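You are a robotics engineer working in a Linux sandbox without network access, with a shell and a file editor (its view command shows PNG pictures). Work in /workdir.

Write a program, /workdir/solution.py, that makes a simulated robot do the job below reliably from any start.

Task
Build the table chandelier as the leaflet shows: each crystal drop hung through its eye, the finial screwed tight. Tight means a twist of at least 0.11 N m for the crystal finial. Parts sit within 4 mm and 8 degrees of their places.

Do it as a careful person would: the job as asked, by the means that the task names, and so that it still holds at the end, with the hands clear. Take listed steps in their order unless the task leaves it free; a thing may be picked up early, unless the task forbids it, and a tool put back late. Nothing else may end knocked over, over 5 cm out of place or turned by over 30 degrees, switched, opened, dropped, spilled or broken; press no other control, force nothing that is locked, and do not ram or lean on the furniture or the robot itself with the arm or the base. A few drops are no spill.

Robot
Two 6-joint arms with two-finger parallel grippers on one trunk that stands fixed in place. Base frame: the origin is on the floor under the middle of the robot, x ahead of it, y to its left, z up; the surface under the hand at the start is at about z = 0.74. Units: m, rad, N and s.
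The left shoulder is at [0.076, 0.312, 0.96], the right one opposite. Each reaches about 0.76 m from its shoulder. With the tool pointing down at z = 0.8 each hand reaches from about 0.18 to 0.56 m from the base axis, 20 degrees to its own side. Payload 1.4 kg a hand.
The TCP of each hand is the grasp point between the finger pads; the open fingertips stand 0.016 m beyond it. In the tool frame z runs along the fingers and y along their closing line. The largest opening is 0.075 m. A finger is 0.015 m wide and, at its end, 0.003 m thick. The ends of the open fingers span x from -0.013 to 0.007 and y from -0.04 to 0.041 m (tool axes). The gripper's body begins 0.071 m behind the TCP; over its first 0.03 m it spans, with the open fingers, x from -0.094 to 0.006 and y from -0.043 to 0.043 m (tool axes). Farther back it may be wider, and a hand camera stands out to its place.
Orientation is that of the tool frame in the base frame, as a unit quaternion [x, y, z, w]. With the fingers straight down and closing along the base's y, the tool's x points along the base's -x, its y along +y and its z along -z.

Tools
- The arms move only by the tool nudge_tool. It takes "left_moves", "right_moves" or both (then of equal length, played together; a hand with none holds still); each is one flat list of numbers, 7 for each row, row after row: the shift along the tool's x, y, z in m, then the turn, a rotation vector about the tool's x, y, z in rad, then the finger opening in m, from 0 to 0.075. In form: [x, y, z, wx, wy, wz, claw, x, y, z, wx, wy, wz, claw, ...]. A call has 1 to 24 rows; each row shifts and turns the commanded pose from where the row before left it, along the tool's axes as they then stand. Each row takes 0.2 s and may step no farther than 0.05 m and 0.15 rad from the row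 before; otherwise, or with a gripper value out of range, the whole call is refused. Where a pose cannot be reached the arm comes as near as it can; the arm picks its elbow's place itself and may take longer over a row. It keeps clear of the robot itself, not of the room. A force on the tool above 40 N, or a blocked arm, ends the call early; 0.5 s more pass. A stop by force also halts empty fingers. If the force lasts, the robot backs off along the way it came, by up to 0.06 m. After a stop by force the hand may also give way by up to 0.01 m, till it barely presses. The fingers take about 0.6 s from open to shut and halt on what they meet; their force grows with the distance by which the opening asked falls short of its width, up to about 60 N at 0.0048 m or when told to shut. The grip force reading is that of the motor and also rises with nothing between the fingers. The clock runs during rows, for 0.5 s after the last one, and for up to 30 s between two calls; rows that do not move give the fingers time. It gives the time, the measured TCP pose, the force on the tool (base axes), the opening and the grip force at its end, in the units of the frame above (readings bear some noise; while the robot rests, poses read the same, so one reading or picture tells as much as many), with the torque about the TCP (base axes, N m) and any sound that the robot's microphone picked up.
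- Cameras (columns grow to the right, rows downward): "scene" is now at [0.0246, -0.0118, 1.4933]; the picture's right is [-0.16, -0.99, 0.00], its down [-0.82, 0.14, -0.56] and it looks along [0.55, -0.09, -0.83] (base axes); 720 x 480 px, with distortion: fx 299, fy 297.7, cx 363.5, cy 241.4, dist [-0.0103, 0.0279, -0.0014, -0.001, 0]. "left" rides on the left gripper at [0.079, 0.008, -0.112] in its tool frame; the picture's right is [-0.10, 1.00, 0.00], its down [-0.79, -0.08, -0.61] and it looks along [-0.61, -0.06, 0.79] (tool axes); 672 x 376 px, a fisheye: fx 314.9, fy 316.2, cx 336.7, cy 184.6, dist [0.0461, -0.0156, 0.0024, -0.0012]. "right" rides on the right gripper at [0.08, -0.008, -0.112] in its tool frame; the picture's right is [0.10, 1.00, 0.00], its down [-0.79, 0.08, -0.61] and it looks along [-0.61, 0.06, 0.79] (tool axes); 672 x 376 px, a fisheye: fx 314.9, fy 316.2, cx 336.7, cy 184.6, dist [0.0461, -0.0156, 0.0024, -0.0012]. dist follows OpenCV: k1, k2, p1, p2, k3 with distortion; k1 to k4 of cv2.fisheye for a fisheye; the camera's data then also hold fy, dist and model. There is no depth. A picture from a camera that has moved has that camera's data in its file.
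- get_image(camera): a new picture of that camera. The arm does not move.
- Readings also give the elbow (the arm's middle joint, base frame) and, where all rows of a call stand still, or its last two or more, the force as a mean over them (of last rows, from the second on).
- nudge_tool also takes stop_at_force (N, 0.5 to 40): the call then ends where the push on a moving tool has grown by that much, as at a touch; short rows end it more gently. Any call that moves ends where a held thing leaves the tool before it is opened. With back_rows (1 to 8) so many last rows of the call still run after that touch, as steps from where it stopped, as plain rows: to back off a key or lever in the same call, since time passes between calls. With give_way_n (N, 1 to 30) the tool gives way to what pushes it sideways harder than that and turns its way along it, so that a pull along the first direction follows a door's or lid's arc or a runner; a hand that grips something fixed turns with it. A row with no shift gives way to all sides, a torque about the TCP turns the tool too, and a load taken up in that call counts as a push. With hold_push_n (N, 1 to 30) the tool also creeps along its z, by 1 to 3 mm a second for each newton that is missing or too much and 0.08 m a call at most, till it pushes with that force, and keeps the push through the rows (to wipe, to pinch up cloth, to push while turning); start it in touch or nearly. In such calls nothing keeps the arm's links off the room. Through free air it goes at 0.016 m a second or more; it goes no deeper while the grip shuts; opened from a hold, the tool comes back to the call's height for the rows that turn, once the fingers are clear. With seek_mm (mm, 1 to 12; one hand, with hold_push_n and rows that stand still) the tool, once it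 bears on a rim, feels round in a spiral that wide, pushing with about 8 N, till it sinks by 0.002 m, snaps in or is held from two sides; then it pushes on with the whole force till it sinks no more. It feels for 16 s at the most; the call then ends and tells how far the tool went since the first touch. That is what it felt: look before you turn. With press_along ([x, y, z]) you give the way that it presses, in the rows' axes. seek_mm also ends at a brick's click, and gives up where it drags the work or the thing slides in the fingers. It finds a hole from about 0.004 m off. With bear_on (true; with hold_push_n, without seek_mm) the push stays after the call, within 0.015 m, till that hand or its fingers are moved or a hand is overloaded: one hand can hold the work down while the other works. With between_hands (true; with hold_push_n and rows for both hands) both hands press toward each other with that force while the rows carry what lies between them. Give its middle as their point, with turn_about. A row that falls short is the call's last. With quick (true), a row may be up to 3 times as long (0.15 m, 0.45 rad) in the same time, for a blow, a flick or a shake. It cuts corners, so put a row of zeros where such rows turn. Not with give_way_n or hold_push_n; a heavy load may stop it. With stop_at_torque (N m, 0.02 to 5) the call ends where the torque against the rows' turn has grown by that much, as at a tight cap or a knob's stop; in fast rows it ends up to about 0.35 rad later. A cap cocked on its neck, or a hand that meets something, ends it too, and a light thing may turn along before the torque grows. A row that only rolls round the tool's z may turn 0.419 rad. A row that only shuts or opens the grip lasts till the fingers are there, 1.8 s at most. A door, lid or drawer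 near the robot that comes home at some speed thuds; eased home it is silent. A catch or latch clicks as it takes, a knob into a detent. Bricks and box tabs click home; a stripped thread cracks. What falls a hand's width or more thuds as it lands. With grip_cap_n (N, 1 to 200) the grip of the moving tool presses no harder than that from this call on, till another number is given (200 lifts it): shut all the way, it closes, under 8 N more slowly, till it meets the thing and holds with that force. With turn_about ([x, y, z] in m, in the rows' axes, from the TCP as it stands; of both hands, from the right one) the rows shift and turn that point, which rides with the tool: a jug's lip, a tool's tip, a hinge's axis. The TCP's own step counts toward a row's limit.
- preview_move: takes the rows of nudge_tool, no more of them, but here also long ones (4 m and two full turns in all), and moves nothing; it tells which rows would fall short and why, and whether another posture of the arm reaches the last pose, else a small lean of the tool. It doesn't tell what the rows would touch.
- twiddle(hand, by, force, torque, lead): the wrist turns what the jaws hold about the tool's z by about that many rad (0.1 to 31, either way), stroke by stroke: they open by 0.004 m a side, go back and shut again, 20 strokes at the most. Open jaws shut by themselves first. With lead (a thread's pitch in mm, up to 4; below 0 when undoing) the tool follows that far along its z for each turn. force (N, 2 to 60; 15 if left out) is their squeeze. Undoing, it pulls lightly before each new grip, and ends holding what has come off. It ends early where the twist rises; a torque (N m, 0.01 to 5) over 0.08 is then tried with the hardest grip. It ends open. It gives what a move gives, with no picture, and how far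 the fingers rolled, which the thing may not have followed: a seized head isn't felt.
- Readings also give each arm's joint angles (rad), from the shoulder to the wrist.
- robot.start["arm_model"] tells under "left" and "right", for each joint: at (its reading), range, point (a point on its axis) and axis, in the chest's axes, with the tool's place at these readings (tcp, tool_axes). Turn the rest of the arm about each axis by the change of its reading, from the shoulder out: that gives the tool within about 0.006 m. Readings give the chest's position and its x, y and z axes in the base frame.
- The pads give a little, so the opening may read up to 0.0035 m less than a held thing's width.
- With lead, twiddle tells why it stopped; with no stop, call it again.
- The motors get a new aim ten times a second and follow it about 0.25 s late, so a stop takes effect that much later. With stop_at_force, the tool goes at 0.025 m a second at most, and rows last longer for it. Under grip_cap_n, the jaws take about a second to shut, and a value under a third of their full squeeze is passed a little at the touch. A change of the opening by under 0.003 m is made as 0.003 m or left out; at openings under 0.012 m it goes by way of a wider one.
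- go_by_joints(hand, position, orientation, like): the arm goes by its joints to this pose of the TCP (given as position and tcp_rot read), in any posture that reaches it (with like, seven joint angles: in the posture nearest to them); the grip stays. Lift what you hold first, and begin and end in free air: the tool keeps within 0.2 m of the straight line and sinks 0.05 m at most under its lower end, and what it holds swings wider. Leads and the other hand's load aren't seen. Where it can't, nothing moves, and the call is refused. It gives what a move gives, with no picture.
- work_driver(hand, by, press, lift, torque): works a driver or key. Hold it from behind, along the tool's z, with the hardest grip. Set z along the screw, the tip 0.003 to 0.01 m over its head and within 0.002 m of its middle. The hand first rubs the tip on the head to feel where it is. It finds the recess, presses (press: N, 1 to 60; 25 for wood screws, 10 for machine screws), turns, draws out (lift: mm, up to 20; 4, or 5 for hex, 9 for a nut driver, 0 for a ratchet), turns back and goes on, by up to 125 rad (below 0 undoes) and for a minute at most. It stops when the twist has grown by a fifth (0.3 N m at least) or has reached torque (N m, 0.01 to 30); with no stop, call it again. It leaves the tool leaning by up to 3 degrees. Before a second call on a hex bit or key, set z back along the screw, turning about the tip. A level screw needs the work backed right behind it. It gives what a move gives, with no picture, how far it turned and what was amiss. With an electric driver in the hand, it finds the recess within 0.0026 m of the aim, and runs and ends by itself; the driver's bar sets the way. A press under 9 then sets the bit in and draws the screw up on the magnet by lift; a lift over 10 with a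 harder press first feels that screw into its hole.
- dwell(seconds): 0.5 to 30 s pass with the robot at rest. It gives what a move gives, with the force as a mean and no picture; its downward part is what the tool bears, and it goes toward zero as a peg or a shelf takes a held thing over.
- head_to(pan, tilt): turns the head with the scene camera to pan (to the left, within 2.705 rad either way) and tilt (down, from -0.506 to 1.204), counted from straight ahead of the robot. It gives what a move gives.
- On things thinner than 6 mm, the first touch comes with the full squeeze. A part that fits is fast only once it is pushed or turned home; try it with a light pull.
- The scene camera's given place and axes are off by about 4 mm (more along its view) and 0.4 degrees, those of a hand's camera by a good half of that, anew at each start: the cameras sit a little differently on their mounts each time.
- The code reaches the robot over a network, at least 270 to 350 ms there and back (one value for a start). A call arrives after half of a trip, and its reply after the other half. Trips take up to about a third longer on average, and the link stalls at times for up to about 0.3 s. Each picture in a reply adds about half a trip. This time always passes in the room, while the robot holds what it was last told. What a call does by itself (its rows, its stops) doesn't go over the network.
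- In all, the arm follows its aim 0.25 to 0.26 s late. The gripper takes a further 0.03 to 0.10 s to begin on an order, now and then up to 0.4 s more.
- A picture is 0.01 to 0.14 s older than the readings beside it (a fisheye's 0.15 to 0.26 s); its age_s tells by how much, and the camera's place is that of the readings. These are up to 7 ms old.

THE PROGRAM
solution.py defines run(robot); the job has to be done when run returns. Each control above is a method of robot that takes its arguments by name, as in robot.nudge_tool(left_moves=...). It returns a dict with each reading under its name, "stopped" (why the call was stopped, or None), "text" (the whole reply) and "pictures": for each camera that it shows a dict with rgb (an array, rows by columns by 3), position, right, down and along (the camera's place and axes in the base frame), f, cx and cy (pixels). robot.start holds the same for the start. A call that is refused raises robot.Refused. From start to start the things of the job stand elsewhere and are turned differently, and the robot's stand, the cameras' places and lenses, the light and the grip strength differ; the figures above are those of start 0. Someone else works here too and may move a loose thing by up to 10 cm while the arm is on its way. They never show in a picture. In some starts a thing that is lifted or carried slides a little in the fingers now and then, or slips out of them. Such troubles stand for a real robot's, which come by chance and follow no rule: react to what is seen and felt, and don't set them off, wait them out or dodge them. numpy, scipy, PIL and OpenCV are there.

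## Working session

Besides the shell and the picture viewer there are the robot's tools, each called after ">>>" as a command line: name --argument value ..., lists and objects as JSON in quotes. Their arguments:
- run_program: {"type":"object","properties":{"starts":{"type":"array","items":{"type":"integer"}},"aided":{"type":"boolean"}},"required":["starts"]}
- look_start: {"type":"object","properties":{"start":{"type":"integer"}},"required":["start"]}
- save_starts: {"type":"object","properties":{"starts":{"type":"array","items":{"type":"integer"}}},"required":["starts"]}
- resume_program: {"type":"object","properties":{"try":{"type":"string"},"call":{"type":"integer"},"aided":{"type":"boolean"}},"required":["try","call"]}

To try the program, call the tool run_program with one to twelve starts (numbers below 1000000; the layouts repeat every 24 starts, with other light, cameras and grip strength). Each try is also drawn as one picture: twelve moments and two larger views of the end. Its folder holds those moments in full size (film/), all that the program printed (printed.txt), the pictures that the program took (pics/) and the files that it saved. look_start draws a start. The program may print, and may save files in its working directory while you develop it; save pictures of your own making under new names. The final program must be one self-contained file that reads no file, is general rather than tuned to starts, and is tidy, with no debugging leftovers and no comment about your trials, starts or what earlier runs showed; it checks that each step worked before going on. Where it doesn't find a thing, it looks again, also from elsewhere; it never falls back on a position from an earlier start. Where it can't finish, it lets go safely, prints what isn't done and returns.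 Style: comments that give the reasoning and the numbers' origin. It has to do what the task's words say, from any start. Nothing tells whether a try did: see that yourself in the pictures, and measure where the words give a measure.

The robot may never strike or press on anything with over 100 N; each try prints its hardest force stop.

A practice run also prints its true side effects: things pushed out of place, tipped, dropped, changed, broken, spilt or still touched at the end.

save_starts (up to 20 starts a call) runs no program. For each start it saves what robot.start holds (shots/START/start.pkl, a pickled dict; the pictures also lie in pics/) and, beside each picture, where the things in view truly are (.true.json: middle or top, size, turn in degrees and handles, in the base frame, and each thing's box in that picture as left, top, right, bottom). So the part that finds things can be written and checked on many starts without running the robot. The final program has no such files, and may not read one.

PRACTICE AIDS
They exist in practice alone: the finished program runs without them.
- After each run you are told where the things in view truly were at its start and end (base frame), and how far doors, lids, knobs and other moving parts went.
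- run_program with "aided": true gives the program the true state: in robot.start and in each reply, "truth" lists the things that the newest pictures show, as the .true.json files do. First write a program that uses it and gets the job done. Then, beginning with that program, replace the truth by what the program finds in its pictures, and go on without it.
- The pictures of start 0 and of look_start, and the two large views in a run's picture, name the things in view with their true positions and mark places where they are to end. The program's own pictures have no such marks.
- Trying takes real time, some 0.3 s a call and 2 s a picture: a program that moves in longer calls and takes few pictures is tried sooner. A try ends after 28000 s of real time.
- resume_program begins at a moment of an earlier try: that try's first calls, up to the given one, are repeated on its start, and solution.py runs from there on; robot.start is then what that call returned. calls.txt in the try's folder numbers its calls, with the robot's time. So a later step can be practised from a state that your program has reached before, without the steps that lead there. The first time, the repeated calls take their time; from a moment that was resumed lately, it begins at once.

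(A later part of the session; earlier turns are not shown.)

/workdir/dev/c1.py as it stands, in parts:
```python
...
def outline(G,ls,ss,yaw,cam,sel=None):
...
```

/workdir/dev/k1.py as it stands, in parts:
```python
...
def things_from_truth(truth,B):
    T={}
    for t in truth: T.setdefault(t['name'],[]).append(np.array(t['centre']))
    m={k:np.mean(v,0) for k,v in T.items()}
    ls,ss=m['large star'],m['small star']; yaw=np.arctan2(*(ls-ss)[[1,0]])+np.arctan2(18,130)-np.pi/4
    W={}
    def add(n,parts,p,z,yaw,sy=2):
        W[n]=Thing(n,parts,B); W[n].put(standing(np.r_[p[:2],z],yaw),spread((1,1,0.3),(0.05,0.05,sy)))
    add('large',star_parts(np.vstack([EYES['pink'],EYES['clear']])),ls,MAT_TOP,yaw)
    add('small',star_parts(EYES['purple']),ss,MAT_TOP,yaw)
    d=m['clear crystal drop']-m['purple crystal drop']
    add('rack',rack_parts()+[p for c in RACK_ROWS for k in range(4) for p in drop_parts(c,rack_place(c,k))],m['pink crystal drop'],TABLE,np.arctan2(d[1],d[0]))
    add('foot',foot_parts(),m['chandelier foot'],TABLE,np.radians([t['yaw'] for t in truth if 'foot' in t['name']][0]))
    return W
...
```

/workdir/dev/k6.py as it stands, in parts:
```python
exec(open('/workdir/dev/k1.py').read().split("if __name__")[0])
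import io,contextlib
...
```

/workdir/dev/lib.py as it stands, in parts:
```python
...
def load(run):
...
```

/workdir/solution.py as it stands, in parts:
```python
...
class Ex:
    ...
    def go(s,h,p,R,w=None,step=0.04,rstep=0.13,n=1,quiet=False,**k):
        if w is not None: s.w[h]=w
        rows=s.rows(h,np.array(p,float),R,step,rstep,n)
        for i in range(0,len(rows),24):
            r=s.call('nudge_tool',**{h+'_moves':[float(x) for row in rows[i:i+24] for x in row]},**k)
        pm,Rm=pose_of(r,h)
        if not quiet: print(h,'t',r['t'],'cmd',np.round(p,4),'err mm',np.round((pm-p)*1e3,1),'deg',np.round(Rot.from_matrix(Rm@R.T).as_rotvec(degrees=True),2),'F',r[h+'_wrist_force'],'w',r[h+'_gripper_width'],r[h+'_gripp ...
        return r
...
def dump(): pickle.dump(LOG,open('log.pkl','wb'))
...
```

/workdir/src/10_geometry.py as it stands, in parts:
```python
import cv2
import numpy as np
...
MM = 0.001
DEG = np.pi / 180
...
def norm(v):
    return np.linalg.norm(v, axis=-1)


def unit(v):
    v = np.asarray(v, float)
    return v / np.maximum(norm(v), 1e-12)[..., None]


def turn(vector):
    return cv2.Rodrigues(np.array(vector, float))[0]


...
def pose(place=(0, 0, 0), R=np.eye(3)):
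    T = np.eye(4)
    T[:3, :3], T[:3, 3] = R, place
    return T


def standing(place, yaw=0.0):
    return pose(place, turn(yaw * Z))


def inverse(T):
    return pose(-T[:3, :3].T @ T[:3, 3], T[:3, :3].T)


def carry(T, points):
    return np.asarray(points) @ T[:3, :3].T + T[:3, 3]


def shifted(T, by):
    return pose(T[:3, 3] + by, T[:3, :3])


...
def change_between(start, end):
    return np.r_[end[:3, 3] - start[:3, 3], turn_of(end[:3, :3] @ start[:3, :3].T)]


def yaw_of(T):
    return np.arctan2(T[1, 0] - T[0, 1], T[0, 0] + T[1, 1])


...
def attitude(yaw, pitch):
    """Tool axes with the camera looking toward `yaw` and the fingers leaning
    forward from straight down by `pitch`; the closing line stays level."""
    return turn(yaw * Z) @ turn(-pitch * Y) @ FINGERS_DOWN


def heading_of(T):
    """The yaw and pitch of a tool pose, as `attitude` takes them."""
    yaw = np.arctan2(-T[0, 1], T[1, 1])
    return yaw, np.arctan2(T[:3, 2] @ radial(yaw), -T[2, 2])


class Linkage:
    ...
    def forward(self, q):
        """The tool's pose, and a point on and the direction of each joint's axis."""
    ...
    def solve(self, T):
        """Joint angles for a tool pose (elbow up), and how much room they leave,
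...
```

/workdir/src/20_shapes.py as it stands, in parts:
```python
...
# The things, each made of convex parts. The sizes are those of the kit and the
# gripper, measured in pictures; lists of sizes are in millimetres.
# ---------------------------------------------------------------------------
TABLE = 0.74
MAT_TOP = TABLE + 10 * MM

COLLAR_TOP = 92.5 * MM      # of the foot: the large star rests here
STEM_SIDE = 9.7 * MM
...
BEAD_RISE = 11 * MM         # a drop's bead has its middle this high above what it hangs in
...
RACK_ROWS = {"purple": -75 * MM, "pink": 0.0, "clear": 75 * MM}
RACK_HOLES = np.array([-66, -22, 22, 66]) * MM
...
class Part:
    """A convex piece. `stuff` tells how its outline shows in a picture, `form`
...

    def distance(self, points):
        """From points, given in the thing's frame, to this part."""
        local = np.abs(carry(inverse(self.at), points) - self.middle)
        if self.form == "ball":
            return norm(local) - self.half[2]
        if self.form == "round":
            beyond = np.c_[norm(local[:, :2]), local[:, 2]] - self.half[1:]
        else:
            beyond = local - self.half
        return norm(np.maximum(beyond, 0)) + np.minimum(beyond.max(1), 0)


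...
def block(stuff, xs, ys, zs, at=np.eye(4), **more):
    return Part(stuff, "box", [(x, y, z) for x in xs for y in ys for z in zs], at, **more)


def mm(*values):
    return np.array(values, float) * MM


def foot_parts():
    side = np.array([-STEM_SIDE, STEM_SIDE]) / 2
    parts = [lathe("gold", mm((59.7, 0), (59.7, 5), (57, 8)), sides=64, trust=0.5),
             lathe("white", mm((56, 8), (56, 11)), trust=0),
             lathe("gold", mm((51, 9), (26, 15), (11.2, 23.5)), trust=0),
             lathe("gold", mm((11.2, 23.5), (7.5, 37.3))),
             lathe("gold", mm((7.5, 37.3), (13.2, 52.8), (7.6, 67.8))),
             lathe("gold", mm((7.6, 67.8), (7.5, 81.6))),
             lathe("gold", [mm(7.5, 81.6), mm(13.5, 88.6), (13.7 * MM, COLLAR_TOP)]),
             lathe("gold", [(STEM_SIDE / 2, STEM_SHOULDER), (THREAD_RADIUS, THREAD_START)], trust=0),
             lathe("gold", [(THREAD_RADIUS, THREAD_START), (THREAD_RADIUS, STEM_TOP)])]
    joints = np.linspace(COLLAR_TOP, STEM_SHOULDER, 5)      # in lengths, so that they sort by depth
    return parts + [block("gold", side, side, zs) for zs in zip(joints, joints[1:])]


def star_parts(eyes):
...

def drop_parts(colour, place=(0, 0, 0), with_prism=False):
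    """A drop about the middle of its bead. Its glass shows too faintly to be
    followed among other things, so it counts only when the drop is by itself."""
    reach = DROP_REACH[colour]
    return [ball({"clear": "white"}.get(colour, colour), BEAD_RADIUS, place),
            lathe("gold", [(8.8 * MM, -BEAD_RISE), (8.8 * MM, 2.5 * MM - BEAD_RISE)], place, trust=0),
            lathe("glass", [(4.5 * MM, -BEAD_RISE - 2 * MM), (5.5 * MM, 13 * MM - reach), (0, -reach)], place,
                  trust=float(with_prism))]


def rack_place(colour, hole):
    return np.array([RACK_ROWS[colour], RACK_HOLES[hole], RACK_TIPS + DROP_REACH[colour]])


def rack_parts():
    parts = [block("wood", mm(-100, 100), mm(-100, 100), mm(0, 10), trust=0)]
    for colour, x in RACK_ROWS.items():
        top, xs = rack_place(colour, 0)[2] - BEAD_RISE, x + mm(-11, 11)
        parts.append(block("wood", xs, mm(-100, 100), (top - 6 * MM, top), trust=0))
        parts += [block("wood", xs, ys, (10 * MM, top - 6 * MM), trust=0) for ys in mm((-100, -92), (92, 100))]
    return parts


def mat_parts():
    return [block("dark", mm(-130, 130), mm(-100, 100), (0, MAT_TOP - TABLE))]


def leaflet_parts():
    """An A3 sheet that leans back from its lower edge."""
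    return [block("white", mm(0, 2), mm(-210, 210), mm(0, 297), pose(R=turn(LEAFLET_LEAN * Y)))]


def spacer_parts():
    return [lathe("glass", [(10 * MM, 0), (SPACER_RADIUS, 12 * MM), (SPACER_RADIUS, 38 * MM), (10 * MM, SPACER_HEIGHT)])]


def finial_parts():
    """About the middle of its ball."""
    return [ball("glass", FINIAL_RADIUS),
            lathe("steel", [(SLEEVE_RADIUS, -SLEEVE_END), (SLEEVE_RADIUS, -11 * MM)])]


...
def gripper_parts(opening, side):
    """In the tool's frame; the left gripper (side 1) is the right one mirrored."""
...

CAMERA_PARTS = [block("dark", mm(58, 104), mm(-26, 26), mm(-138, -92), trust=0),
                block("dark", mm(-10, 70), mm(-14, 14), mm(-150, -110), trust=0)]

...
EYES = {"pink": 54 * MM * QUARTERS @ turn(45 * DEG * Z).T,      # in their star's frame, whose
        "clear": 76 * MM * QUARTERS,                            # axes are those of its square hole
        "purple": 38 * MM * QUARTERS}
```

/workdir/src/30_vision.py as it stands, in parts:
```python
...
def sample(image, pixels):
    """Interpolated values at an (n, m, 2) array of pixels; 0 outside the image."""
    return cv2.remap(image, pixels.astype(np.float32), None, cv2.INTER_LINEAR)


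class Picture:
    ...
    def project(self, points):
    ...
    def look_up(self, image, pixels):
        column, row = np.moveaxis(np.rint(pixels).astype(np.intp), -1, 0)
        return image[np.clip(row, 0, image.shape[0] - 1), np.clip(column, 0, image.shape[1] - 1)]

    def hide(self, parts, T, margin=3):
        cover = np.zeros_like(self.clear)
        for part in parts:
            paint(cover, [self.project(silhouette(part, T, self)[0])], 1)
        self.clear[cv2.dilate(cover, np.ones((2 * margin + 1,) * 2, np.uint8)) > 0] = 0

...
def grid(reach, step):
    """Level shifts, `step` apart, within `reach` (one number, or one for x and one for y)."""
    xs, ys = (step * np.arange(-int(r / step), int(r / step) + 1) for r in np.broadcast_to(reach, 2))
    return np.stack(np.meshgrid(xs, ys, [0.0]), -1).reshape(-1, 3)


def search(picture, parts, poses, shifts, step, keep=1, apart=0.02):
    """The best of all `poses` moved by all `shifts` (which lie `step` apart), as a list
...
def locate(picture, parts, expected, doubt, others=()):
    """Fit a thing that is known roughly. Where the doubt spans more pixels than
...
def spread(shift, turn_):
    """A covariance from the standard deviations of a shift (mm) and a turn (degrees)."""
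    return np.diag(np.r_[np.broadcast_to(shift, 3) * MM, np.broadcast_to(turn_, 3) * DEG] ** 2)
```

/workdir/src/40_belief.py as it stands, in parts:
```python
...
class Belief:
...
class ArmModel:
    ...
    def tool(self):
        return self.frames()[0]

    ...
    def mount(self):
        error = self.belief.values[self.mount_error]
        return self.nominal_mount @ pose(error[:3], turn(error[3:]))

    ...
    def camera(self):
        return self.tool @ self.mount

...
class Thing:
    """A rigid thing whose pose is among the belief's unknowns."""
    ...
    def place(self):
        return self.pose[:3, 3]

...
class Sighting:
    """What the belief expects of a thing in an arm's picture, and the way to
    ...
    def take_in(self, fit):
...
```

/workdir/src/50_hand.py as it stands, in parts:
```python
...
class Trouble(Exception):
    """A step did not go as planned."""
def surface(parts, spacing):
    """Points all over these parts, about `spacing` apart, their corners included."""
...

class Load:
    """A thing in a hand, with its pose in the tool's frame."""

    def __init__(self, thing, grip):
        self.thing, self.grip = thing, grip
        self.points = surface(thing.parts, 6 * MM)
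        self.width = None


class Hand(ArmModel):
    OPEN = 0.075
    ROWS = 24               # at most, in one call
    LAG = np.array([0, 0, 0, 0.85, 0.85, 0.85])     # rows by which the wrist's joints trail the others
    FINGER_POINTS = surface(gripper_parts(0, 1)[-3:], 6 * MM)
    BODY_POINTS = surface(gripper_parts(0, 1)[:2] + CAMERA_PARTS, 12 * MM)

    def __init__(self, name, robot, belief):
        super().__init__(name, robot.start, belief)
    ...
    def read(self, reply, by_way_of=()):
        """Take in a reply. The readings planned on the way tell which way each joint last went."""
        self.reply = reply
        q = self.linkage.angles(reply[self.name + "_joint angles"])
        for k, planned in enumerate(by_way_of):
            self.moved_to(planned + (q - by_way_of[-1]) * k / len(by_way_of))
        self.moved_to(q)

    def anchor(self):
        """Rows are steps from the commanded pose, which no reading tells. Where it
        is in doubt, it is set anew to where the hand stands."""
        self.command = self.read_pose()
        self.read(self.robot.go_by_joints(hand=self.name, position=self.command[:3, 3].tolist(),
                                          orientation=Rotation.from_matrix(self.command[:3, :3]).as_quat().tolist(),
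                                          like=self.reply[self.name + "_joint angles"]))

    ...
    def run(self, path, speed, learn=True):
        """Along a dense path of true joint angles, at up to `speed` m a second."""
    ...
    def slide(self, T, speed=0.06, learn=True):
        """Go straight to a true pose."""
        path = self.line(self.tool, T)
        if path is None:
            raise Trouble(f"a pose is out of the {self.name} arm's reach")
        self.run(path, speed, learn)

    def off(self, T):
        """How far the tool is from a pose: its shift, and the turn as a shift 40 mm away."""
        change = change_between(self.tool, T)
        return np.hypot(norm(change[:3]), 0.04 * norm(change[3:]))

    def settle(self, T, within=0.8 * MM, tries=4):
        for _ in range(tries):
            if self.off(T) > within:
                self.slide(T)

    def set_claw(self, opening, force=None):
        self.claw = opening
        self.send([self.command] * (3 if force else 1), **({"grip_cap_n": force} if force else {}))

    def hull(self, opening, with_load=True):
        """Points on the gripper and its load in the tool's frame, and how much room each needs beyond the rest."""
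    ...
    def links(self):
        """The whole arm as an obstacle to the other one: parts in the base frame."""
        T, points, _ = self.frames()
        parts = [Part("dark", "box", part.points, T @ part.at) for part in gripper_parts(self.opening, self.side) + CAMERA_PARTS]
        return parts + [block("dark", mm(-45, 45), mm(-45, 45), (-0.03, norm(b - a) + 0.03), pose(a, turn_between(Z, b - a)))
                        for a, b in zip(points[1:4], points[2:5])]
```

View /workdir/view/a.png

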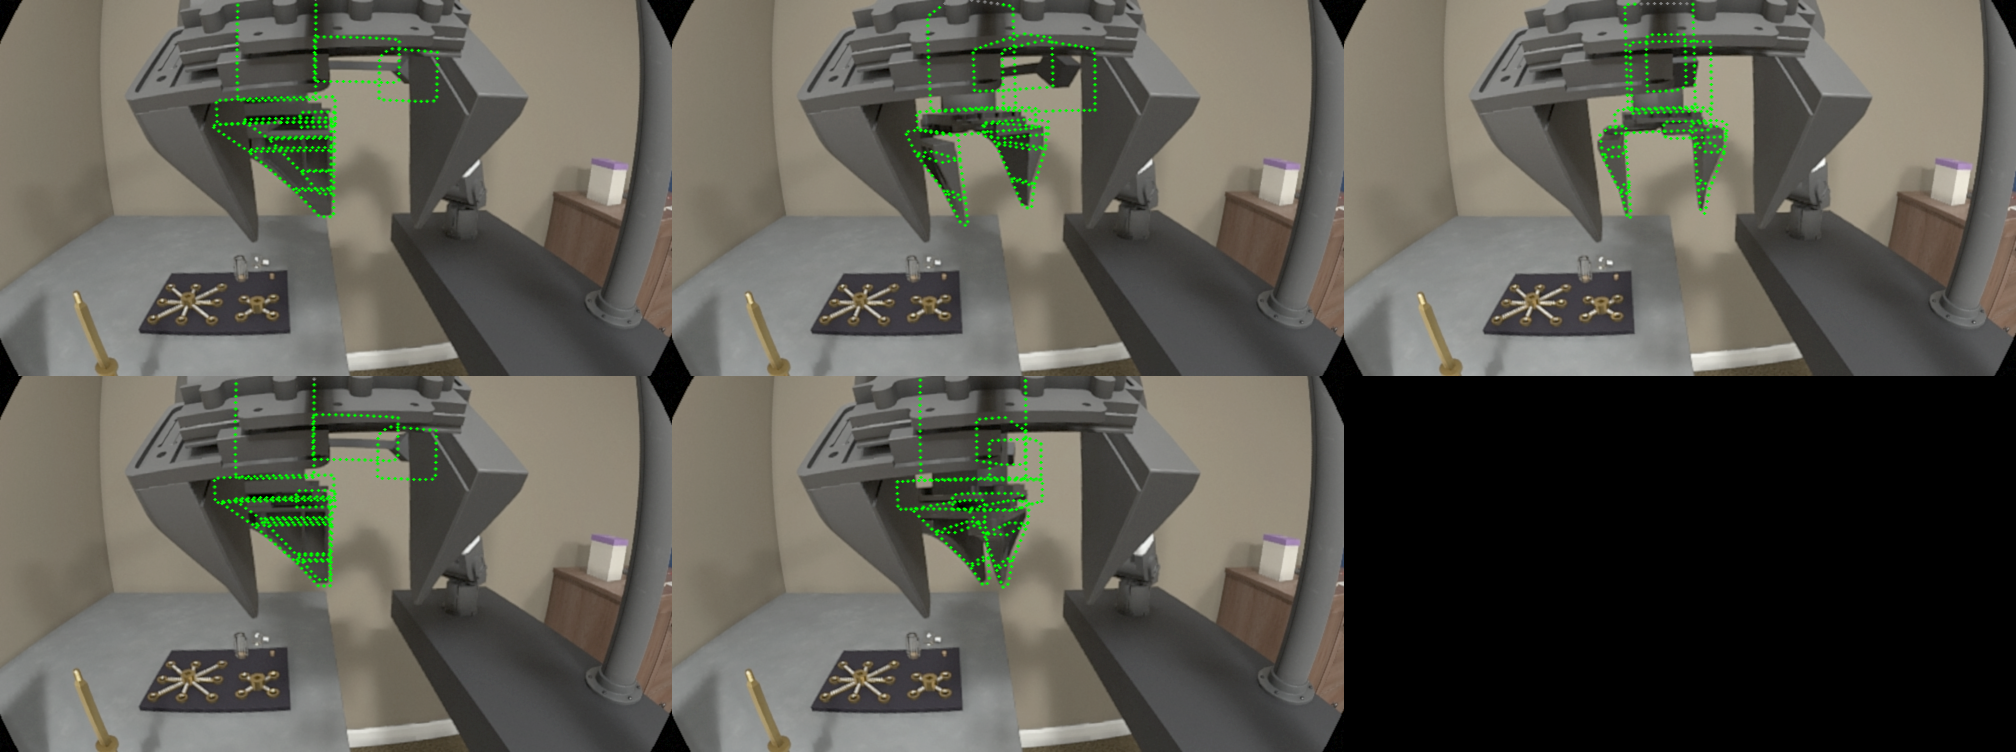

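```bash
cd /workdir && python - <<'EOF'
s=open('/workdir/src/20_shapes.py').read()
s=s.replace('''mm(58, 104), mm(-26, 26), mm(-138, -92)''','''mm(64, 106), mm(-22, 22), mm(-142, -99)''').replace("mm(-14, 14), mm(-150, -110)","mm(-12, 12), mm(-136, -112)")
s=s.replace('''def foot_parts():
    side''','''def foot_parts(yaw_known=True):
    side''').replace('''block("gold", side, side, zs) for zs''','''block("gold", side, side, zs, trust=float(yaw_known)) for zs''')
a=s.index("def rack_parts"); b=s.index("def mat_parts")
s=s[:a]+s[a:b].replace("trust=0)","trust=0.3)")+s[b:]
s=s.replace('''    def distance(self, points):''','''    def moved(self, T):
        return Part(self.stuff, self.form, self.points, T @ self.at, self.trust, self.hole)

    def distance(self, points):''')
s=s.replace('''def drop_parts(colour, place=(0, 0, 0), with_prism=False):''','''def drop_parts(colour, with_prism=False):''').replace("BEAD_RADIUS, place)","BEAD_RADIUS)").replace("2.5 * MM - BEAD_RISE)], place, trust=0)","2.5 * MM - BEAD_RISE)], trust=0)").replace("(0, -reach)], place,\n","(0, -reach)],\n")
open('/workdir/src/20_shapes.py','w').write(s)
s=open('/workdir/src/50_hand.py').read()
s=s.replace('''[Part("dark", "box", part.points, T @ part.at) for part in''','''[part.moved(T) for part in''')
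open('/workdir/src/50_hand.py','w').write(s)
s=open('/workdir/dev/k1.py').read()
s=s.replace("[p for c in RACK_ROWS for k in range(4) for p in drop_parts(c,rack_place(c,k))]","[p.moved(pose(rack_place(c,k))) for c in RACK_ROWS for k in range(4) for p in drop_parts(c)]")
open('/workdir/dev/k1.py','w').write(s)
EOF
cat > src/60_workshop.py <<'EOF'


# ---------------------------------------------------------------------------
# The workshop: the things, looking at them, and ways that keep clear of them.
# ---------------------------------------------------------------------------

GOOD_SHARE = 0.6        # right fits bear out 0.7 of an outline or more, wrong ones little over half at best
WIDE_BERTH = 30 * MM    # more clearance than this is worth no detour


def on_table(shift, yaw):
    """The doubt about a thing that stands on something level (mm, degrees)."""
    return spread((shift, shift, 0.3), (0.05, 0.05, yaw))


def turned_doubt(doubt, R):
    both = np.kron(np.eye(2), R)
    return both @ doubt @ both.T


class Workshop:
    def __init__(self, robot):
        self.robot, self.belief = robot, Belief()
        self.left, self.right = Hand("left", robot, self.belief), Hand("right", robot, self.belief)
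        self.things = []
        self.foot = self.add("foot", foot_parts(yaw_known=False), 0)
        self.large_star = self.add("large star", star_parts([*EYES["pink"], *EYES["clear"]]), np.pi / 2)
        self.small_star = self.add("small star", star_parts(EYES["purple"]), np.pi / 2)
        self.spacer = self.add("spacer", spacer_parts(), 0)
        self.finial = self.add("finial", finial_parts(), 0)
        self.drops = {colour: [self.add(colour + " drop", drop_parts(colour), 0) for _ in RACK_HOLES] for colour in RACK_ROWS}
        self.rack = self.add("rack", rack_parts())
        self.mat = self.add("mat", mat_parts(), np.pi)
        self.leaflet = self.add("leaflet", leaflet_parts())
        self.table_edge = None

    def add(self, name, parts, *symmetry):
        self.things.append(Thing(name, parts, self.belief, *symmetry))
        return self.things[-1]

    def other(self, hand):
        return self.left if hand is self.right else self.right

    def placed(self, but=()):
        return [thing for thing in self.things if thing.guess is not None and thing not in but]

    def riders(self, base):
        direct = [thing for thing in self.placed() if thing.base is base]
        return direct + [rider for thing in direct for rider in self.riders(thing)]

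    def whole(self, thing):
        """Its parts and those of its riders, in its frame."""
        return thing.parts + [part.moved(inverse(thing.pose) @ rider.pose)
                              for rider in self.riders(thing) for part in rider.parts]

    def shake(self, thing, doubt):
        thing.shake(doubt, self.riders(thing))

    def relocate(self, thing, T, doubt):
        """It is now at T, and its riders have gone with it."""
        motion = T @ inverse(thing.pose)
        riders = [(rider, motion @ rider.pose) for rider in self.riders(thing)]
        thing.put(T, doubt)
        for rider, where in riders:
            rider.put(where, spread(0.5, 0.7), rider.base)

    # Looking with a hand's camera.

    def snap(self, hand):
        return Picture(self.robot.get_image(camera=hand.name)["pictures"][hand.name], hand.camera)

    def look(self, hand, *things):
        """Take a picture, improve the belief with these things, and return it and those that were seen."""
        picture = self.snap(hand)
        picture.hide(gripper_parts(hand.opening, hand.side), hand.tool)
        return picture, [thing for thing in things if self.sight(hand, picture, thing)]

    def sight(self, hand, picture, thing):
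        # The rack's wood is plain; it is the beads in it that show its place well.
        group = [thing, *self.riders(thing)] if thing is self.rack else [thing]
        others = [(other.parts, other.pose) for other in self.placed(group) if other not in (self.mat, self.leaflet)]
        if hand.load:
            others.append((hand.load.thing.parts, hand.tool @ hand.load.grip))
        picture.camera = hand.camera
        sighting = Sighting(hand, thing)
        fit = locate(picture, self.whole(thing) if len(group) > 1 else thing.parts, sighting.expected, sighting.doubt, others)
        if fit.share < GOOD_SHARE or fit.count < max(10, 0.25 * len(fit.outline.points)):
            return False
        sighting.take_in(fit)
        picture.camera = hand.camera
        return True

    def see_fingers(self, hand):
        """The fingers' own outline tells how the camera sits on the gripper."""
        sighting = Sighting(hand, None)
        fit = locate(self.snap(hand), gripper_parts(hand.opening, hand.side), sighting.expected, sighting.doubt)
        if fit.share >= GOOD_SHARE:
            sighting.take_in(fit)

    def viewpoints(self, hand, target, distance, yaw, pitch):
        """Tool poses that show a point in the free part of the picture beyond the
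        fingertips, those nearest to the wish first. Yaw counts from the arm's own direction."""
        way = target - hand.linkage.base
        options = []
        for far, side, lean in product((0, -0.03, 0.03, -0.06, 0.06, 0.1), range(-90, 91, 15), range(-15, 61, 15)):
            R = attitude(np.arctan2(way[1], way[0]) + side * DEG, lean * DEG)
            T = pose(target - R @ ((distance + far) * unit([-0.4, 0, 1]) + hand.mount[:3, 3]), R)
            options.append((np.hypot(side - yaw, 2 * (lean - pitch)) + 500 * abs(far), T))
        return [T for _, T in sorted(options, key=lambda option: option[0])]

    def go_to_view(self, hand, target, distance=0.22, yaw=0, pitch=15):
        for T in self.viewpoints(hand, target, distance, yaw, pitch):
            if self.leeway(hand, [T]) >= WIDE_BERTH:
                return self.travel(hand, T)
        raise Trouble(f"the {hand.name} hand finds no place to look from")

    # Looking with the scene camera.

    def overview(self):
        for hand in (self.left, self.right):
            self.park(hand)
        self.robot.head_to(pan=-0.1, tilt=0.95)
        return Picture(self.robot.get_image(camera="scene")["pictures"]["scene"])

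    @staticmethod
    def scan(picture, parts, height, yaws, xs=(0.3, 0.78), ys=(-0.62, 0.58)):
        """The best fit of a thing that stands anywhere in this part of the table. It is
        gone through in tiles, as a thing's outline changes with the side it is seen from."""
        finds, step = [], 7 * MM
        for y in np.arange(ys[0] + 0.15, ys[1], 0.3):
            poses = [standing((np.mean(xs), y, height), yaw) for yaw in yaws]
            finds += search(picture, parts, poses, grid((np.ptp(xs) / 2, 0.155), step), step, keep=2)
        fits = [Fit(picture, parts, T, on_table(10, 6)) for _, T in sorted(finds, key=lambda find: -find[0])[:4]]
        return max(fits, key=lambda fit: fit.count * fit.share)

    @staticmethod
    def front_edge(picture, y, nearest_thing):
        """The x of the table's front edge near y: the sharpest change in a strip that ends before the things."""
        xs = np.arange(0.17, nearest_thing, 2 * MM)
        points = np.stack(np.meshgrid(xs, y + np.linspace(-0.06, 0.06, 13), [TABLE]), -1)[:, :, 0]
        values = sample(picture.measures[ANY], picture.project(points))
        changes = np.median(norm(values[:, 4:] - values[:, :-4]), axis=0)
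        return xs[2:-2][np.flatnonzero(changes > min(0.25, 0.7 * changes.max()))[-1]]

    # Keeping clear.

    def clearances(self, hand, path, opening=None, ignore=(), with_load=True):
        """For each posture, the least gap to the table, the things and the other arm, up to a wide berth."""
        points, extra = hand.hull(hand.opening if opening is None else opening, with_load)
        stand, along = hand.stand, np.linspace(2, 4, 9)
        cloud = []
        for q in path:
            T, joints, _ = hand.linkage.forward(q)
            forearm = np.transpose([np.interp(along, range(6), column) for column in joints.T])
            cloud.append(carry(stand, np.vstack([carry(T, points), forearm])))
        cloud, extra = np.vstack(cloud), np.tile(np.r_[extra, np.full(len(along), 45 * MM)], len(path))
        gaps = cloud[:, 2] - TABLE
        obstacles = [(thing.parts, thing.pose) for thing in self.placed(ignore)] + [(self.other(hand).links(), np.eye(4))]
        for parts, T in obstacles:
            corners = carry(T, np.vstack([carry(part.at, part.points) for part in parts]))
            low, high = corners.min(0), corners.max(0)
            near = np.arange(len(cloud))
            for axis in (2, 1, 0):
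                near = near[np.abs(cloud[near, axis] - (low + high)[axis] / 2) < (high - low)[axis] / 2 + WIDE_BERTH + extra[near]]
            if len(near):
                local = carry(inverse(T), cloud[near])
                gaps[near] = np.min([gaps[near], *(part.distance(local) for part in parts)], axis=0)
        return np.minimum((gaps - extra).reshape(len(path), -1).min(1), WIDE_BERTH)

    def leeway(self, hand, poses, *how, **more):
        """The least clearance over these tool poses; far below 0 if one is out of easy reach."""
        solved = [hand.solve(T) for T in poses]
        if min(room for _, room in solved) < 0.08:
            return -1.0
        return self.clearances(hand, [q for q, _ in solved], *how, **more).min()

    def raised(self, hand, q, by):
        """A posture with the tool higher up, and drawn in as far as the reach needs."""
        T = hand.stand @ hand.linkage.forward(q)[0]
        inward = unit((hand.linkage.base - T[:3, 3]) * [1, 1, 0])
        for back in np.arange(0, 0.2, 0.02):
            higher, room = hand.solve(shifted(T, by * Z + back * inward))
            if room > 0.08:
                return higher
        return q

    def route(self, hand, goal):
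        """A path by the joints, which cannot leave the reach: straight, or rising at either end
        or both, whichever is shortest when coming near anything counts as a long way round."""
        start, best, least = hand.true_q, None, np.inf
        tightest = min(self.clearances(hand, [start, goal]).min() - 1 * MM, 8 * MM)
        for up, down in sorted(product((0, 0.04, 0.09, 0.16, 0.24), repeat=2), key=sum):
            corners = np.array([start, self.raised(hand, start, up), self.raised(hand, goal, down), goal])
            path = np.vstack([np.linspace(a, b, int(np.abs(b - a).max() / 0.04) + 1, endpoint=False)
                              for a, b in zip(corners, corners[1:])] + [goal])
            lengths = hand.lengths(path)
            if lengths.sum() < least:
                gaps = self.clearances(hand, path)
                cost = lengths @ (1 + 30 * (1 - gaps[1:] / WIDE_BERTH) ** 2)
                if gaps.min() >= tightest and cost < least:
                    best, least = path, cost
        return best

    def travel(self, hand, T, speed=0.25):
        goal, room = hand.solve(T)
        path = self.route(hand, goal) if room > 0.02 else None
        if path is None:
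            raise Trouble(f"the {hand.name} hand finds no free way")
        hand.run(path, speed)

    def park(self, hand):
        """High up at its own side, where it hides nothing from the scene camera."""
        T = pose((0.22, 0.53 * hand.side, 1.0), attitude(45 * DEG * hand.side, 0))
        if hand.off(T) > 0.02:
            self.travel(hand, T)
EOF
sed -i 's/^import cv2$/from itertools import product\n\nimport cv2/' src/10_geometry.py
cat > dev/k15.py <<'EOF'
exec(open('/workdir/dev/lib.py').read())
class R: pass
def tr(truth,n): return np.mean([t['centre'] for t in truth if t['name']==n],0)
for k in range(24):
    st,V,truth=load(('006_start%d' if k<12 else '007_start%d')%k)
    pic=Picture([v for v in V if v['cam']=='scene'][0]['p'])
    r=R(); r.start=st; W=Workshop(r); out=[]; t0=time.time()
    rack=rack_parts()+[p.moved(pose(rack_place(c,j))) for c in RACK_ROWS for j in range(4) for p in drop_parts(c)]
    for n,parts,h,yaws,name in (('foot',W.foot.parts,TABLE,[0],'chandelier foot'),('large',W.large_star.parts,MAT_TOP,np.arange(0,90,10)*DEG,'large star'),('small',W.small_star.parts,MAT_TOP,np.arange(0,90,15)*DEG,'small star'),
            ('rack',rack,TABLE,np.arange(-42,43,6)*DEG,'pink crystal drop'),('mat',mat_parts(),TABLE,np.arange(-42,43,6)*DEG,None),('leaf',leaflet_parts(),TABLE,np.arange(-28,29,4)*DEG,None)):
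        f=W.scan(pic,parts,h,yaws,*([(0.58,0.9)] if n=='leaf' else []))
        e=(f.pose[:2,3]-tr(truth,name)[:2])*1e3 if name else f.pose[:2,3]*1e3
        out.append('%s %.2f/%d (%.0f,%.0f)'%(n,f.share,f.count,*e))
        if n=='mat': near=carry(f.pose,parts[0].points)[:,0].min()
    print(k,' '.join(out),'edge %.3f'%W.front_edge(pic,tr(truth,'chandelier foot')[1],0.42),'t %.1f'%(time.time()-t0),flush=True)
EOF
python dev/k15.py
```

```text
0 foot 0.84/16 (-0,-4) large 0.56/58 (-0,-3) small 0.58/33 (-1,-4) rack 0.93/199 (0,-0) mat 0.98/89 (443,-332) leaf 0.71/96 (695,179) edge 0.246 t 12.4
1 foot 1.00/23 (-2,3) large 0.54/56 (-1,2) small 0.57/32 (-1,2) rack 0.92/190 (0,3) mat 0.99/80 (517,-366) leaf 0.85/111 (732,116) edge 0.298 t 12.2
2 foot 0.90/26 (8,-5) large 0.67/68 (11,-9) small 0.86/49 (9,-9) rack 0.86/184 (7,-1) mat 1.00/103 (470,-372) leaf 0.82/135 (685,84) edge 0.254 t 12.4
3 foot 0.97/28 (6,4) large 0.64/68 (8,3) small 0.83/50 (7,4) rack 0.89/178 (6,5) mat 0.99/105 (459,-324) leaf 0.80/131 (674,159) edge 0.254 t 13.0
4 foot 0.97/30 (-1,7) large 0.64/67 (1,7) small 0.81/46 (0,7) rack 0.93/211 (-2,9) mat 0.99/98 (562,-267) leaf 0.82/120 (816,173) edge 0.346 t 13.0
5 foot 0.79/23 (5,-3) large 0.68/73 (5,-2) small 0.90/54 (5,-1) rack 0.88/190 (8,-3) mat 1.00/106 (498,-231) leaf 0.86/129 (765,240) edge 0.304 t 12.3
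6 foot 0.96/27 (-8,2) large 0.75/79 (-6,3) small 0.98/60 (-6,2) rack 0.93/229 (-9,1) mat 1.00/111 (511,-271) leaf 0.98/166 (682,242) edge 0.292 t 12.4
7 foot 0.83/25 (5,2) large 0.64/67 (7,-2) small 0.75/44 (5,-1) rack 0.92/206 (4,4) mat 1.00/96 (536,-224) leaf 0.78/99 (797,337) edge 0.352 t 12.9
8 foot 0.88/22 (2,-3) large 0.63/65 (4,-6) small 0.88/49 (3,-6) rack 0.89/156 (3,-1) mat 0.99/92 (460,-273) leaf 0.79/107 (713,187) edge 0.250 t 11.8
9 foot 0.92/22 (1,-3) large 0.57/60 (1,-1) small 0.75/43 (2,-0) rack 0.96/214 (3,-4) mat 1.00/100 (452,-221) leaf 0.94/126 (701,306) edge 0.412 t 12.0
10 foot 1.00/22 (4,-0) large 0.58/59 (6,-1) small 0.56/33 (6,-2) rack 0.94/203 (4,-1) mat 0.99/86 (503,-326) leaf 0.94/117 (758,229) edge 0.302 t 11.7
11 foot 0.89/24 (3,-1) large 0.62/66 (2,-0) small 0.79/46 (2,1) rack 0.91/209 (5,1) mat 1.00/101 (537,-266) leaf 0.70/106 (746,254) edge 0.352 t 13.5
12 foot 0.90/28 (-5,7) large 0.64/65 (-5,10) small 0.72/41 (-5,9) rack 0.93/230 (-4,7) mat 0.97/103 (513,-355) leaf 0.98/162 (761,87) edge 0.294 t 13.1
13 foot 0.96/22 (1,4) large 0.54/59 (5,4) small 0.59/33 (6,4) rack 0.91/200 (3,3) mat 0.99/83 (503,-366) leaf 0.99/131 (737,110) edge 0.302 t 11.6
14 foot 1.00/29 (-7,1) large 0.63/66 (-4,1) small 0.89/54 (-4,-0) rack 0.89/168 (-7,2) mat 1.00/106 (490,-229) leaf 0.94/137 (729,288) edge 0.292 t 12.4
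15 foot 0.96/24 (2,1) large 0.70/74 (3,0) small 0.92/54 (2,1) rack 0.90/171 (3,4) mat 0.99/97 (442,-316) leaf 0.81/111 (663,313) edge 0.250 t 11.4
16 foot 0.96/27 (-12,3) large 0.54/56 (-10,4) small 0.69/40 (-10,4) rack 0.94/215 (-12,2) mat 1.00/98 (485,-330) leaf 1.00/154 (704,150) edge 0.288 t 12.6
17 foot 0.91/20 (-6,2) large 0.53/52 (-3,1) small 0.69/38 (145,-78) rack 0.90/179 (-6,5) mat 1.00/85 (541,-174) leaf 0.94/105 (776,370) edge 0.342 t 11.1
18 foot 1.00/26 (4,8) large 0.66/66 (8,9) small 0.81/47 (8,7) rack 0.95/217 (2,9) mat 0.97/94 (477,-305) leaf 0.92/132 (669,243) edge 0.390 t 12.9
19 foot 0.89/25 (2,3) large 0.59/61 (4,1) small 0.77/44 (3,1) rack 0.92/211 (1,4) mat 0.99/93 (543,-304) leaf 0.70/103 (738,202) edge 0.348 t 12.9
20 foot 0.84/27 (1,3) large 0.79/85 (0,2) small 0.91/59 (-0,3) rack 0.91/172 (1,8) mat 1.00/113 (443,-177) leaf 0.81/123 (721,289) edge 0.248 t 12.1
21 foot 0.94/17 (11,-4) large 0.68/68 (10,-3) small 0.67/35 (120,7) rack 0.92/181 (10,-2) mat 0.98/79 (509,-334) leaf 0.89/109 (744,229) edge 0.310 t 10.3
22 foot 0.96/24 (3,1) large 0.69/72 (5,4) small 0.90/52 (5,3) rack 0.95/220 (5,0) mat 0.98/96 (461,-311) leaf 0.99/151 (664,160) edge 0.254 t 12.5
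23 foot 0.92/24 (-7,0) large 0.51/54 (-5,1) small 0.60/34 (-5,0) rack 0.86/185 (-6,1) mat 0.99/90 (494,-282) leaf 0.89/119 (724,242) edge 0.292 t 11.7
```

```bash
cd /workdir && cat > src/70_job.py <<'EOF'


# ---------------------------------------------------------------------------
# The job.
# ---------------------------------------------------------------------------

def stem_width(picture, foot):
    """The direction from which a picture shows the square stem, and how wide it looks."""
    way = picture.eye - foot[:3, 3]
    across = np.arange(-11, 11, 0.1) * MM
    heights = np.linspace(COLLAR_TOP + 20 * MM, STEM_SHOULDER - 8 * MM, 24)
    pixels = picture.project(foot[:3, 3] + heights[:, None, None] * Z + across[:, None] * unit(np.cross(Z, way)))
    lines = sample(picture.measures[YELLOW], pixels)[picture.look_up(picture.clear, pixels).all(1)]
    if len(lines) < 8:
        return None
    slope = np.gradient(cv2.GaussianBlur(np.median(lines, axis=0), (0, 0), 5).ravel())
    half = len(across) // 2
    return np.arctan2(way[1], way[0]), across[half + slope[half:].argmin()] - across[slope[:half].argmax()]


class Job(Workshop):
    # Distance, yaw and pitch of views unlike enough to tell an arm's errors apart.
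    FIRST_VIEWS = [(0.3, 0, 15), (0.24, 60, 15), (0.24, 30, 45), (0.24, -30, 45), (0.24, -60, 15), (0.2, 0, -15)]

    def survey(self):
        for hand in (self.left, self.right):
            hand.anchor()
        picture = self.overview()
        hung = [(drop, pose(rack_place(colour, k))) for colour in RACK_ROWS for k, drop in enumerate(self.drops[colour])]
        filled_rack = self.rack.parts + [part.moved(T) for drop, T in hung for part in drop.parts]
        facing = np.arange(-48, 49, 6) * DEG
        for thing, parts, height, yaws in (
                (self.mat, self.mat.parts, TABLE, facing), (self.rack, filled_rack, TABLE, facing),
                (self.foot, self.foot.parts, TABLE, [0]),
                (self.large_star, self.large_star.parts, MAT_TOP, np.arange(0, 90, 10) * DEG),
                (self.small_star, self.small_star.parts, MAT_TOP, np.arange(0, 90, 15) * DEG)):
            fit = self.scan(picture, parts, height, yaws)
            thing.put(fit.pose, on_table(7, 3 if thing.symmetry else 0.01))
            if thing is self.large_star:
                picture.hide(parts, fit.pose)
        for drop, T in hung:
            drop.put(self.rack.pose @ T, spread((0.6, 0.6, 0.2), 0.3), self.rack)
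        self.spacer.put(standing(carry(self.mat.pose, mm(-35, -70, 10))), on_table(5, 0.01))
        fit = self.scan(picture, self.leaflet.parts, TABLE, np.arange(-28, 29, 4) * DEG, xs=(0.58, 0.9))
        self.leaflet.put(fit.pose, on_table(7, 3))
        nearest = min(carry(thing.pose, thing.parts[0].points)[:, 0].min() for thing in (self.mat, self.rack, self.foot))
        self.table_edge = self.front_edge(picture, self.foot.place[1], max(nearest, self.foot.place[0] - 0.16) - 15 * MM)

    def calibrate(self, hand, target, things):
        for k, view in enumerate(self.FIRST_VIEWS):
            self.go_to_view(hand, target, *view)
            if k < 2:
                self.see_fingers(hand)
            if things[0] not in self.look(hand, *things)[1] and k == 0:
                raise Trouble(f"the {things[0].name} is not where it was seen")

    def measure_stem(self, hand):
        """A square looks the wider the more it is turned, so its width from several sides gives its yaw."""
        widths = []
        for yaw in (0, 40, 20, -20, -40):
            self.go_to_view(hand, self.foot.place + 0.12 * Z, 0.19, yaw, 45)
            picture, seen = self.look(hand, self.foot)
            if not seen:
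                raise Trouble("the foot is not where it was seen")
            widths.append(stem_width(picture, self.foot.pose))
        sides, widths = np.transpose([width for width in widths if width])
        yaws = np.arange(0, 90, 0.5) * DEG
        misses = widths - STEM_SIDE * (np.abs(np.cos(sides - yaws[:, None])) + np.abs(np.sin(sides - yaws[:, None])))
        # Blur widens all of them alike, by a little.
        yaw = yaws[np.argmin(misses.var(1) + 0.1 * misses.mean(1) ** 2)]
        self.foot.guess = pose(self.foot.guess[:3, 3], turn(yaw * Z))
        self.foot.shake(spread(0, (0, 0, 2)))
        self.foot.parts, self.foot.symmetry = foot_parts(), np.pi / 2
        return sides, widths, yaw

    def expect(self, hand, thing, *more):
        if thing not in self.look(hand, *more, thing)[1]:
            raise Trouble(f"the {thing.name} is not where it was seen")

    def take(self, hand, thing, grip, width, force, approach, beside=()):
        """`grip` is the tool's pose in the thing's frame, `approach` the way from there to where the hand waits first."""
        hand.set_claw(width + 16 * MM)
        self.travel(hand, shifted(thing.pose @ grip, approach))
        self.expect(hand, thing, *beside)
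        hand.settle(shifted(thing.pose @ grip, approach), 2 * MM)
        hand.slide(thing.pose @ grip)
        self.look(hand, thing)
        hand.settle(thing.pose @ grip, 0.6 * MM)
        off = (inverse(hand.tool) @ thing.pose @ grip)[:3, 3]
        hand.set_claw(0, force)
        if not -4 * MM < hand.opening - width < 2.5 * MM:
            raise Trouble(f"the fingers missed the {thing.name}")
        # The fingers centre it between them; along them it stays where it was.
        hand.load = Load([thing, *self.riders(thing)], self.whole(thing), pose(off * [1, 0, 1]) @ inverse(grip), hand.opening)

    def let_go(self, hand, away):
        hand.set_claw(hand.load.width + 14 * MM)
        hand.load = None
        hand.slide(shifted(hand.tool, away))

    def places_for_foot(self):
        """Free places on the table, those best in both arms' reach first."""
        places = grid((0.15, 0.25), 10 * MM) + [self.table_edge + 0.22, 0, TABLE]
        free = np.ones(len(places), bool)
        for thing, room in ((self.mat, 0.072), (self.rack, 0.115)):
            free &= thing.parts[0].distance(carry(inverse(thing.pose), places)) > room
        places = places[free]
        strain = [norm((places - hand.linkage.base)[:, :2]) / reach for hand, reach in ((self.right, 0.42), (self.left, 0.48))]
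        return places[np.argsort(np.max(strain, axis=0))]

    def move_foot(self, hand, goal):
        lift, start = 10 * MM * Z, self.foot.pose
        options = []
        for quarter, pitch in product(range(4), range(30, 71, 5)):
            grip = pose(0.15 * Z, attitude(quarter * np.pi / 2, pitch * DEG))
            back = -0.05 * (start @ grip)[:3, 2]
            room = min(hand.solve(T)[1] for T in (shifted(start @ grip, lift), shifted(start @ grip, back), goal @ grip))
            options.append((min(room, 0.4) - 0.004 * abs(pitch - 45), grip, back))
        _, grip, back = max(options, key=lambda option: option[0])
        self.take(hand, self.foot, grip, STEM_SIDE, 40, back)
        unloaded = hand.bias.copy(), hand.friction.copy()
        hand.settle(shifted(start @ grip, lift), 2 * MM, 8)
        hand.slide(shifted(goal @ grip, lift))
        hand.settle(shifted(goal @ grip, lift), 2 * MM)
        hand.slide(goal @ grip, 0.02, learn=False)
        hand.bias, hand.friction = unloaded
        hand.slide(goal @ grip, learn=False)
        T = hand.tool @ hand.load.grip
        self.relocate(self.foot, standing(np.r_[T[:2, 3], TABLE], yaw_of(T)), on_table(3, 1.5))
        self.let_go(hand, -0.05 * hand.tool[:3, 2])
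        self.expect(hand, self.foot)
EOF
python - <<'EOF'
s=open('/workdir/src/50_hand.py').read()
a=s.index("class Load:"); b=s.index("class Hand(")
s=s[:a]+'''class Load:
    """What a hand holds: a thing and its riders, its pose in the tool's frame, and the opening that it takes."""

    def __init__(self, things, parts, grip, width):
        self.things, self.thing, self.parts, self.grip, self.width = things, things[0], parts, grip, width
        self.points = surface(parts, 6 * MM)


'''+s[b:]
open('/workdir/src/50_hand.py','w').write(s)
s=open('/workdir/src/60_workshop.py').read()
s=s.replace('''        return [thing for thing in self.things if thing.guess is not None and thing not in but]

    def riders(self, base):
        direct = [thing for thing in self.placed() if thing.base is base]''','''        held = [thing for hand in (self.left, self.right) if hand.load for thing in hand.load.things]
        return [thing for thing in self.things if thing.guess is not None and thing not in (*but, *held)]

    def riders(self, base):
        direct = [thing for thing in self.things if thing.base is base]''').replace("hand.load.thing.parts","hand.load.parts")
open('/workdir/src/60_workshop.py','w').write(s)
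EOF
cat > dev/debug.py <<'EOF'

# ======================= dev only =======================
import sys,pickle,time,traceback,os
np.set_printoptions(linewidth=250,suppress=True,precision=1)
class Counting:
    def __init__(s,robot,n=0): s.r=robot; s.n=n; s.start=robot.start; s.Refused=robot.Refused; s.t=robot.start.get('t',0); s.truth=robot.start.get('truth'); s.pics=0; s.replies=[]
    def __getattr__(s,name):
        f=getattr(s.r,name)
        def g(**k):
            r=f(**k); s.n+=1; s.t=r.get('t',s.t)
            if r.get('truth'): s.truth=r['truth']
            if name=='get_image': s.pics+=1; s.last_pic='%03d_%s'%(s.n,k['camera'])
            else: s.replies.append((s.n,name,k,{a:b for a,b in r.items() if a not in('text','pictures','truth')}))
            extra=[l for l in r.get('text','').split('\n') if l and not l.startswith(('t:','left_','right_','chest','head','truth'))]
            if r.get('stopped') or (extra and name!='get_image'): note('  !',name,r.get('stopped'),' | '.join(extra)[:400])
            return r
        return g
ROB=None; JOB=None; CMDS=[]; FITS=[]
def note(*a): print('%4d %6.1f'%(ROB.n,ROB.t),*a,flush=True)
def wrap_(cls,name,after=None,before=None):
    f=getattr(cls,name)
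    def g(s,*a,**k):
        b=before(s,*a,**k) if before else None
        r=f(s,*a,**k)
        if after: after(s,r,b,*a,**k)
        return r
    setattr(cls,name,g)
def _follow(s,r,b,path,*a,**k):
    T=s.stand@s.linkage.forward(path[-1])[0]; d=change_between(T,s.tool)
    CMDS.append((ROB.n,s.name,path,s.true_q,s.q.copy(),s.linkage.solve(s.command)[0],s.bias.copy(),s.friction.copy(),s.load.thing.name if s.load else None,s.reply[s.name+'_wrist_force'],s.reply[s.name+'_torque']))
    note('  mv',s.name[0],len(path),'at',(T[:3,3]*1e3).round(),(np.array(heading_of(T))/DEG).round(),'err',d[:3]*1e3,d[3:]/DEG,'dq',((s.true_q-path[-1])*1e3).round(),'b',(s.bias*1e3).round(),'f',(s.friction*1e3).round())
wrap_(Hand,'follow',_follow)
wrap_(Hand,'set_claw',lambda s,r,b,*a,**k:note('  claw',s.name[0],a,'->',s.opening,s.reply[s.name+'_gripper_force']))
_locate=locate
def locate(picture,parts,expected,doubt,*a,**k):
    f=_locate(picture,parts,expected,doubt,*a,**k); d=change_between(expected,f.pose)
    fr=sys._getframe(1); name=getattr(fr.f_locals.get('thing'),'name',fr.f_code.co_name)
    note('  see',ROB.last_pic,name,'%.2f %d/%d'%(f.share,f.count,len(f.outline.points)),'sd',np.sqrt(np.diag(doubt))[:3]*1e3,'d',d[:3]*1e3,d[3:]/DEG)
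    if len(f.outline.points): FITS.append((ROB.last_pic,name,f.share,picture.project(f.outline.at(f.pose)[0]).astype(np.float16),picture.project(f.outline.at(expected)[0]).astype(np.float16)))
    return f
def truth_of(name): return [t for t in (ROB.truth or []) if name in t['name']]
def checkpoint(job,tag):
    for o in (job,job.left,job.right): o.robot=None
    pickle.dump((job,ROB.n),open('ck_%s.pkl'%tag,'wb'))
    for o in (job,job.left,job.right): o.robot=ROB
    note('== checkpoint',tag)
class _U(pickle.Unpickler):
    def find_class(s,m,n): return globals()[n] if n in globals() and isinstance(globals()[n],type) and not m.startswith(('numpy','scipy')) else super().find_class(m,n)
def restore(path):
    global JOB
    job,n=_U(open(path,'rb')).load(); ROB.n=n
    for o in (job,job.left,job.right): o.robot=ROB
    JOB=job; return job
def run(robot):
    global ROB
    import types
    m=sys.modules.setdefault(Job.__module__,types.ModuleType(Job.__module__))
    for k,v in list(globals().items()):
        if isinstance(v,type): setattr(m,k,v)
    sys.stdout=open('out.txt','w'); ROB=Counting(robot); t0=time.time(); end='ok'
    try: experiment(ROB)
    except Exception as e: traceback.print_exc(file=sys.stdout); end=repr(e)
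    finally:
        pickle.dump(dict(cmds=CMDS,fits=FITS,replies=ROB.replies),open('dbg.pkl','wb')); sys.stdout.flush(); sys.stdout=sys.__stdout__
        print('END',end,'calls',ROB.n,'pics',ROB.pics,'t',ROB.t,'cpu %.0f'%time.process_time())
EOF
cat > dev/x1.py <<'EOF'
def experiment(robot):
    j=Job(robot); j.survey(); note('edge',j.table_edge,[(t.name,(t.place*1e3).round()) for t in j.placed() if 'drop' not in t.name])
    j.calibrate(j.right,(j.large_star.place+j.small_star.place)/2,[j.large_star,j.small_star,j.mat,j.spacer,j.foot])
    s,w,y=j.measure_stem(j.right); note('stem',s/DEG,w*1e3,y/DEG,truth_of('foot'))
    checkpoint(j,'a')
    P=j.places_for_foot(); note(P[:3]*1e3)
    j.move_foot(j.right,standing(P[0],yaw_of(j.foot.pose))); note(j.foot.place*1e3,yaw_of(j.foot.pose)/DEG,truth_of('foot'))
    j.park(j.right)
    j.calibrate(j.left,j.rack.place+0.06*Z,[j.rack,j.foot])
    j.park(j.left)
    checkpoint(j,'b')
EOF
cat > dev/build.sh <<'EOF'
#!/bin/bash
# build.sh [experiment.py] : dev build with logging; no argument: the clean program
cd /workdir
if [ -z "$1" ]; then cat src/*.py > solution.py; else cat src/*.py dev/debug.py dev/$1 > solution.py; fi
python -m pyflakes solution.py 2>/dev/null | head; python -m py_compile solution.py
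EOF
chmod +x dev/build.sh; dev/build.sh x1.py
```

```text
(no output)
```

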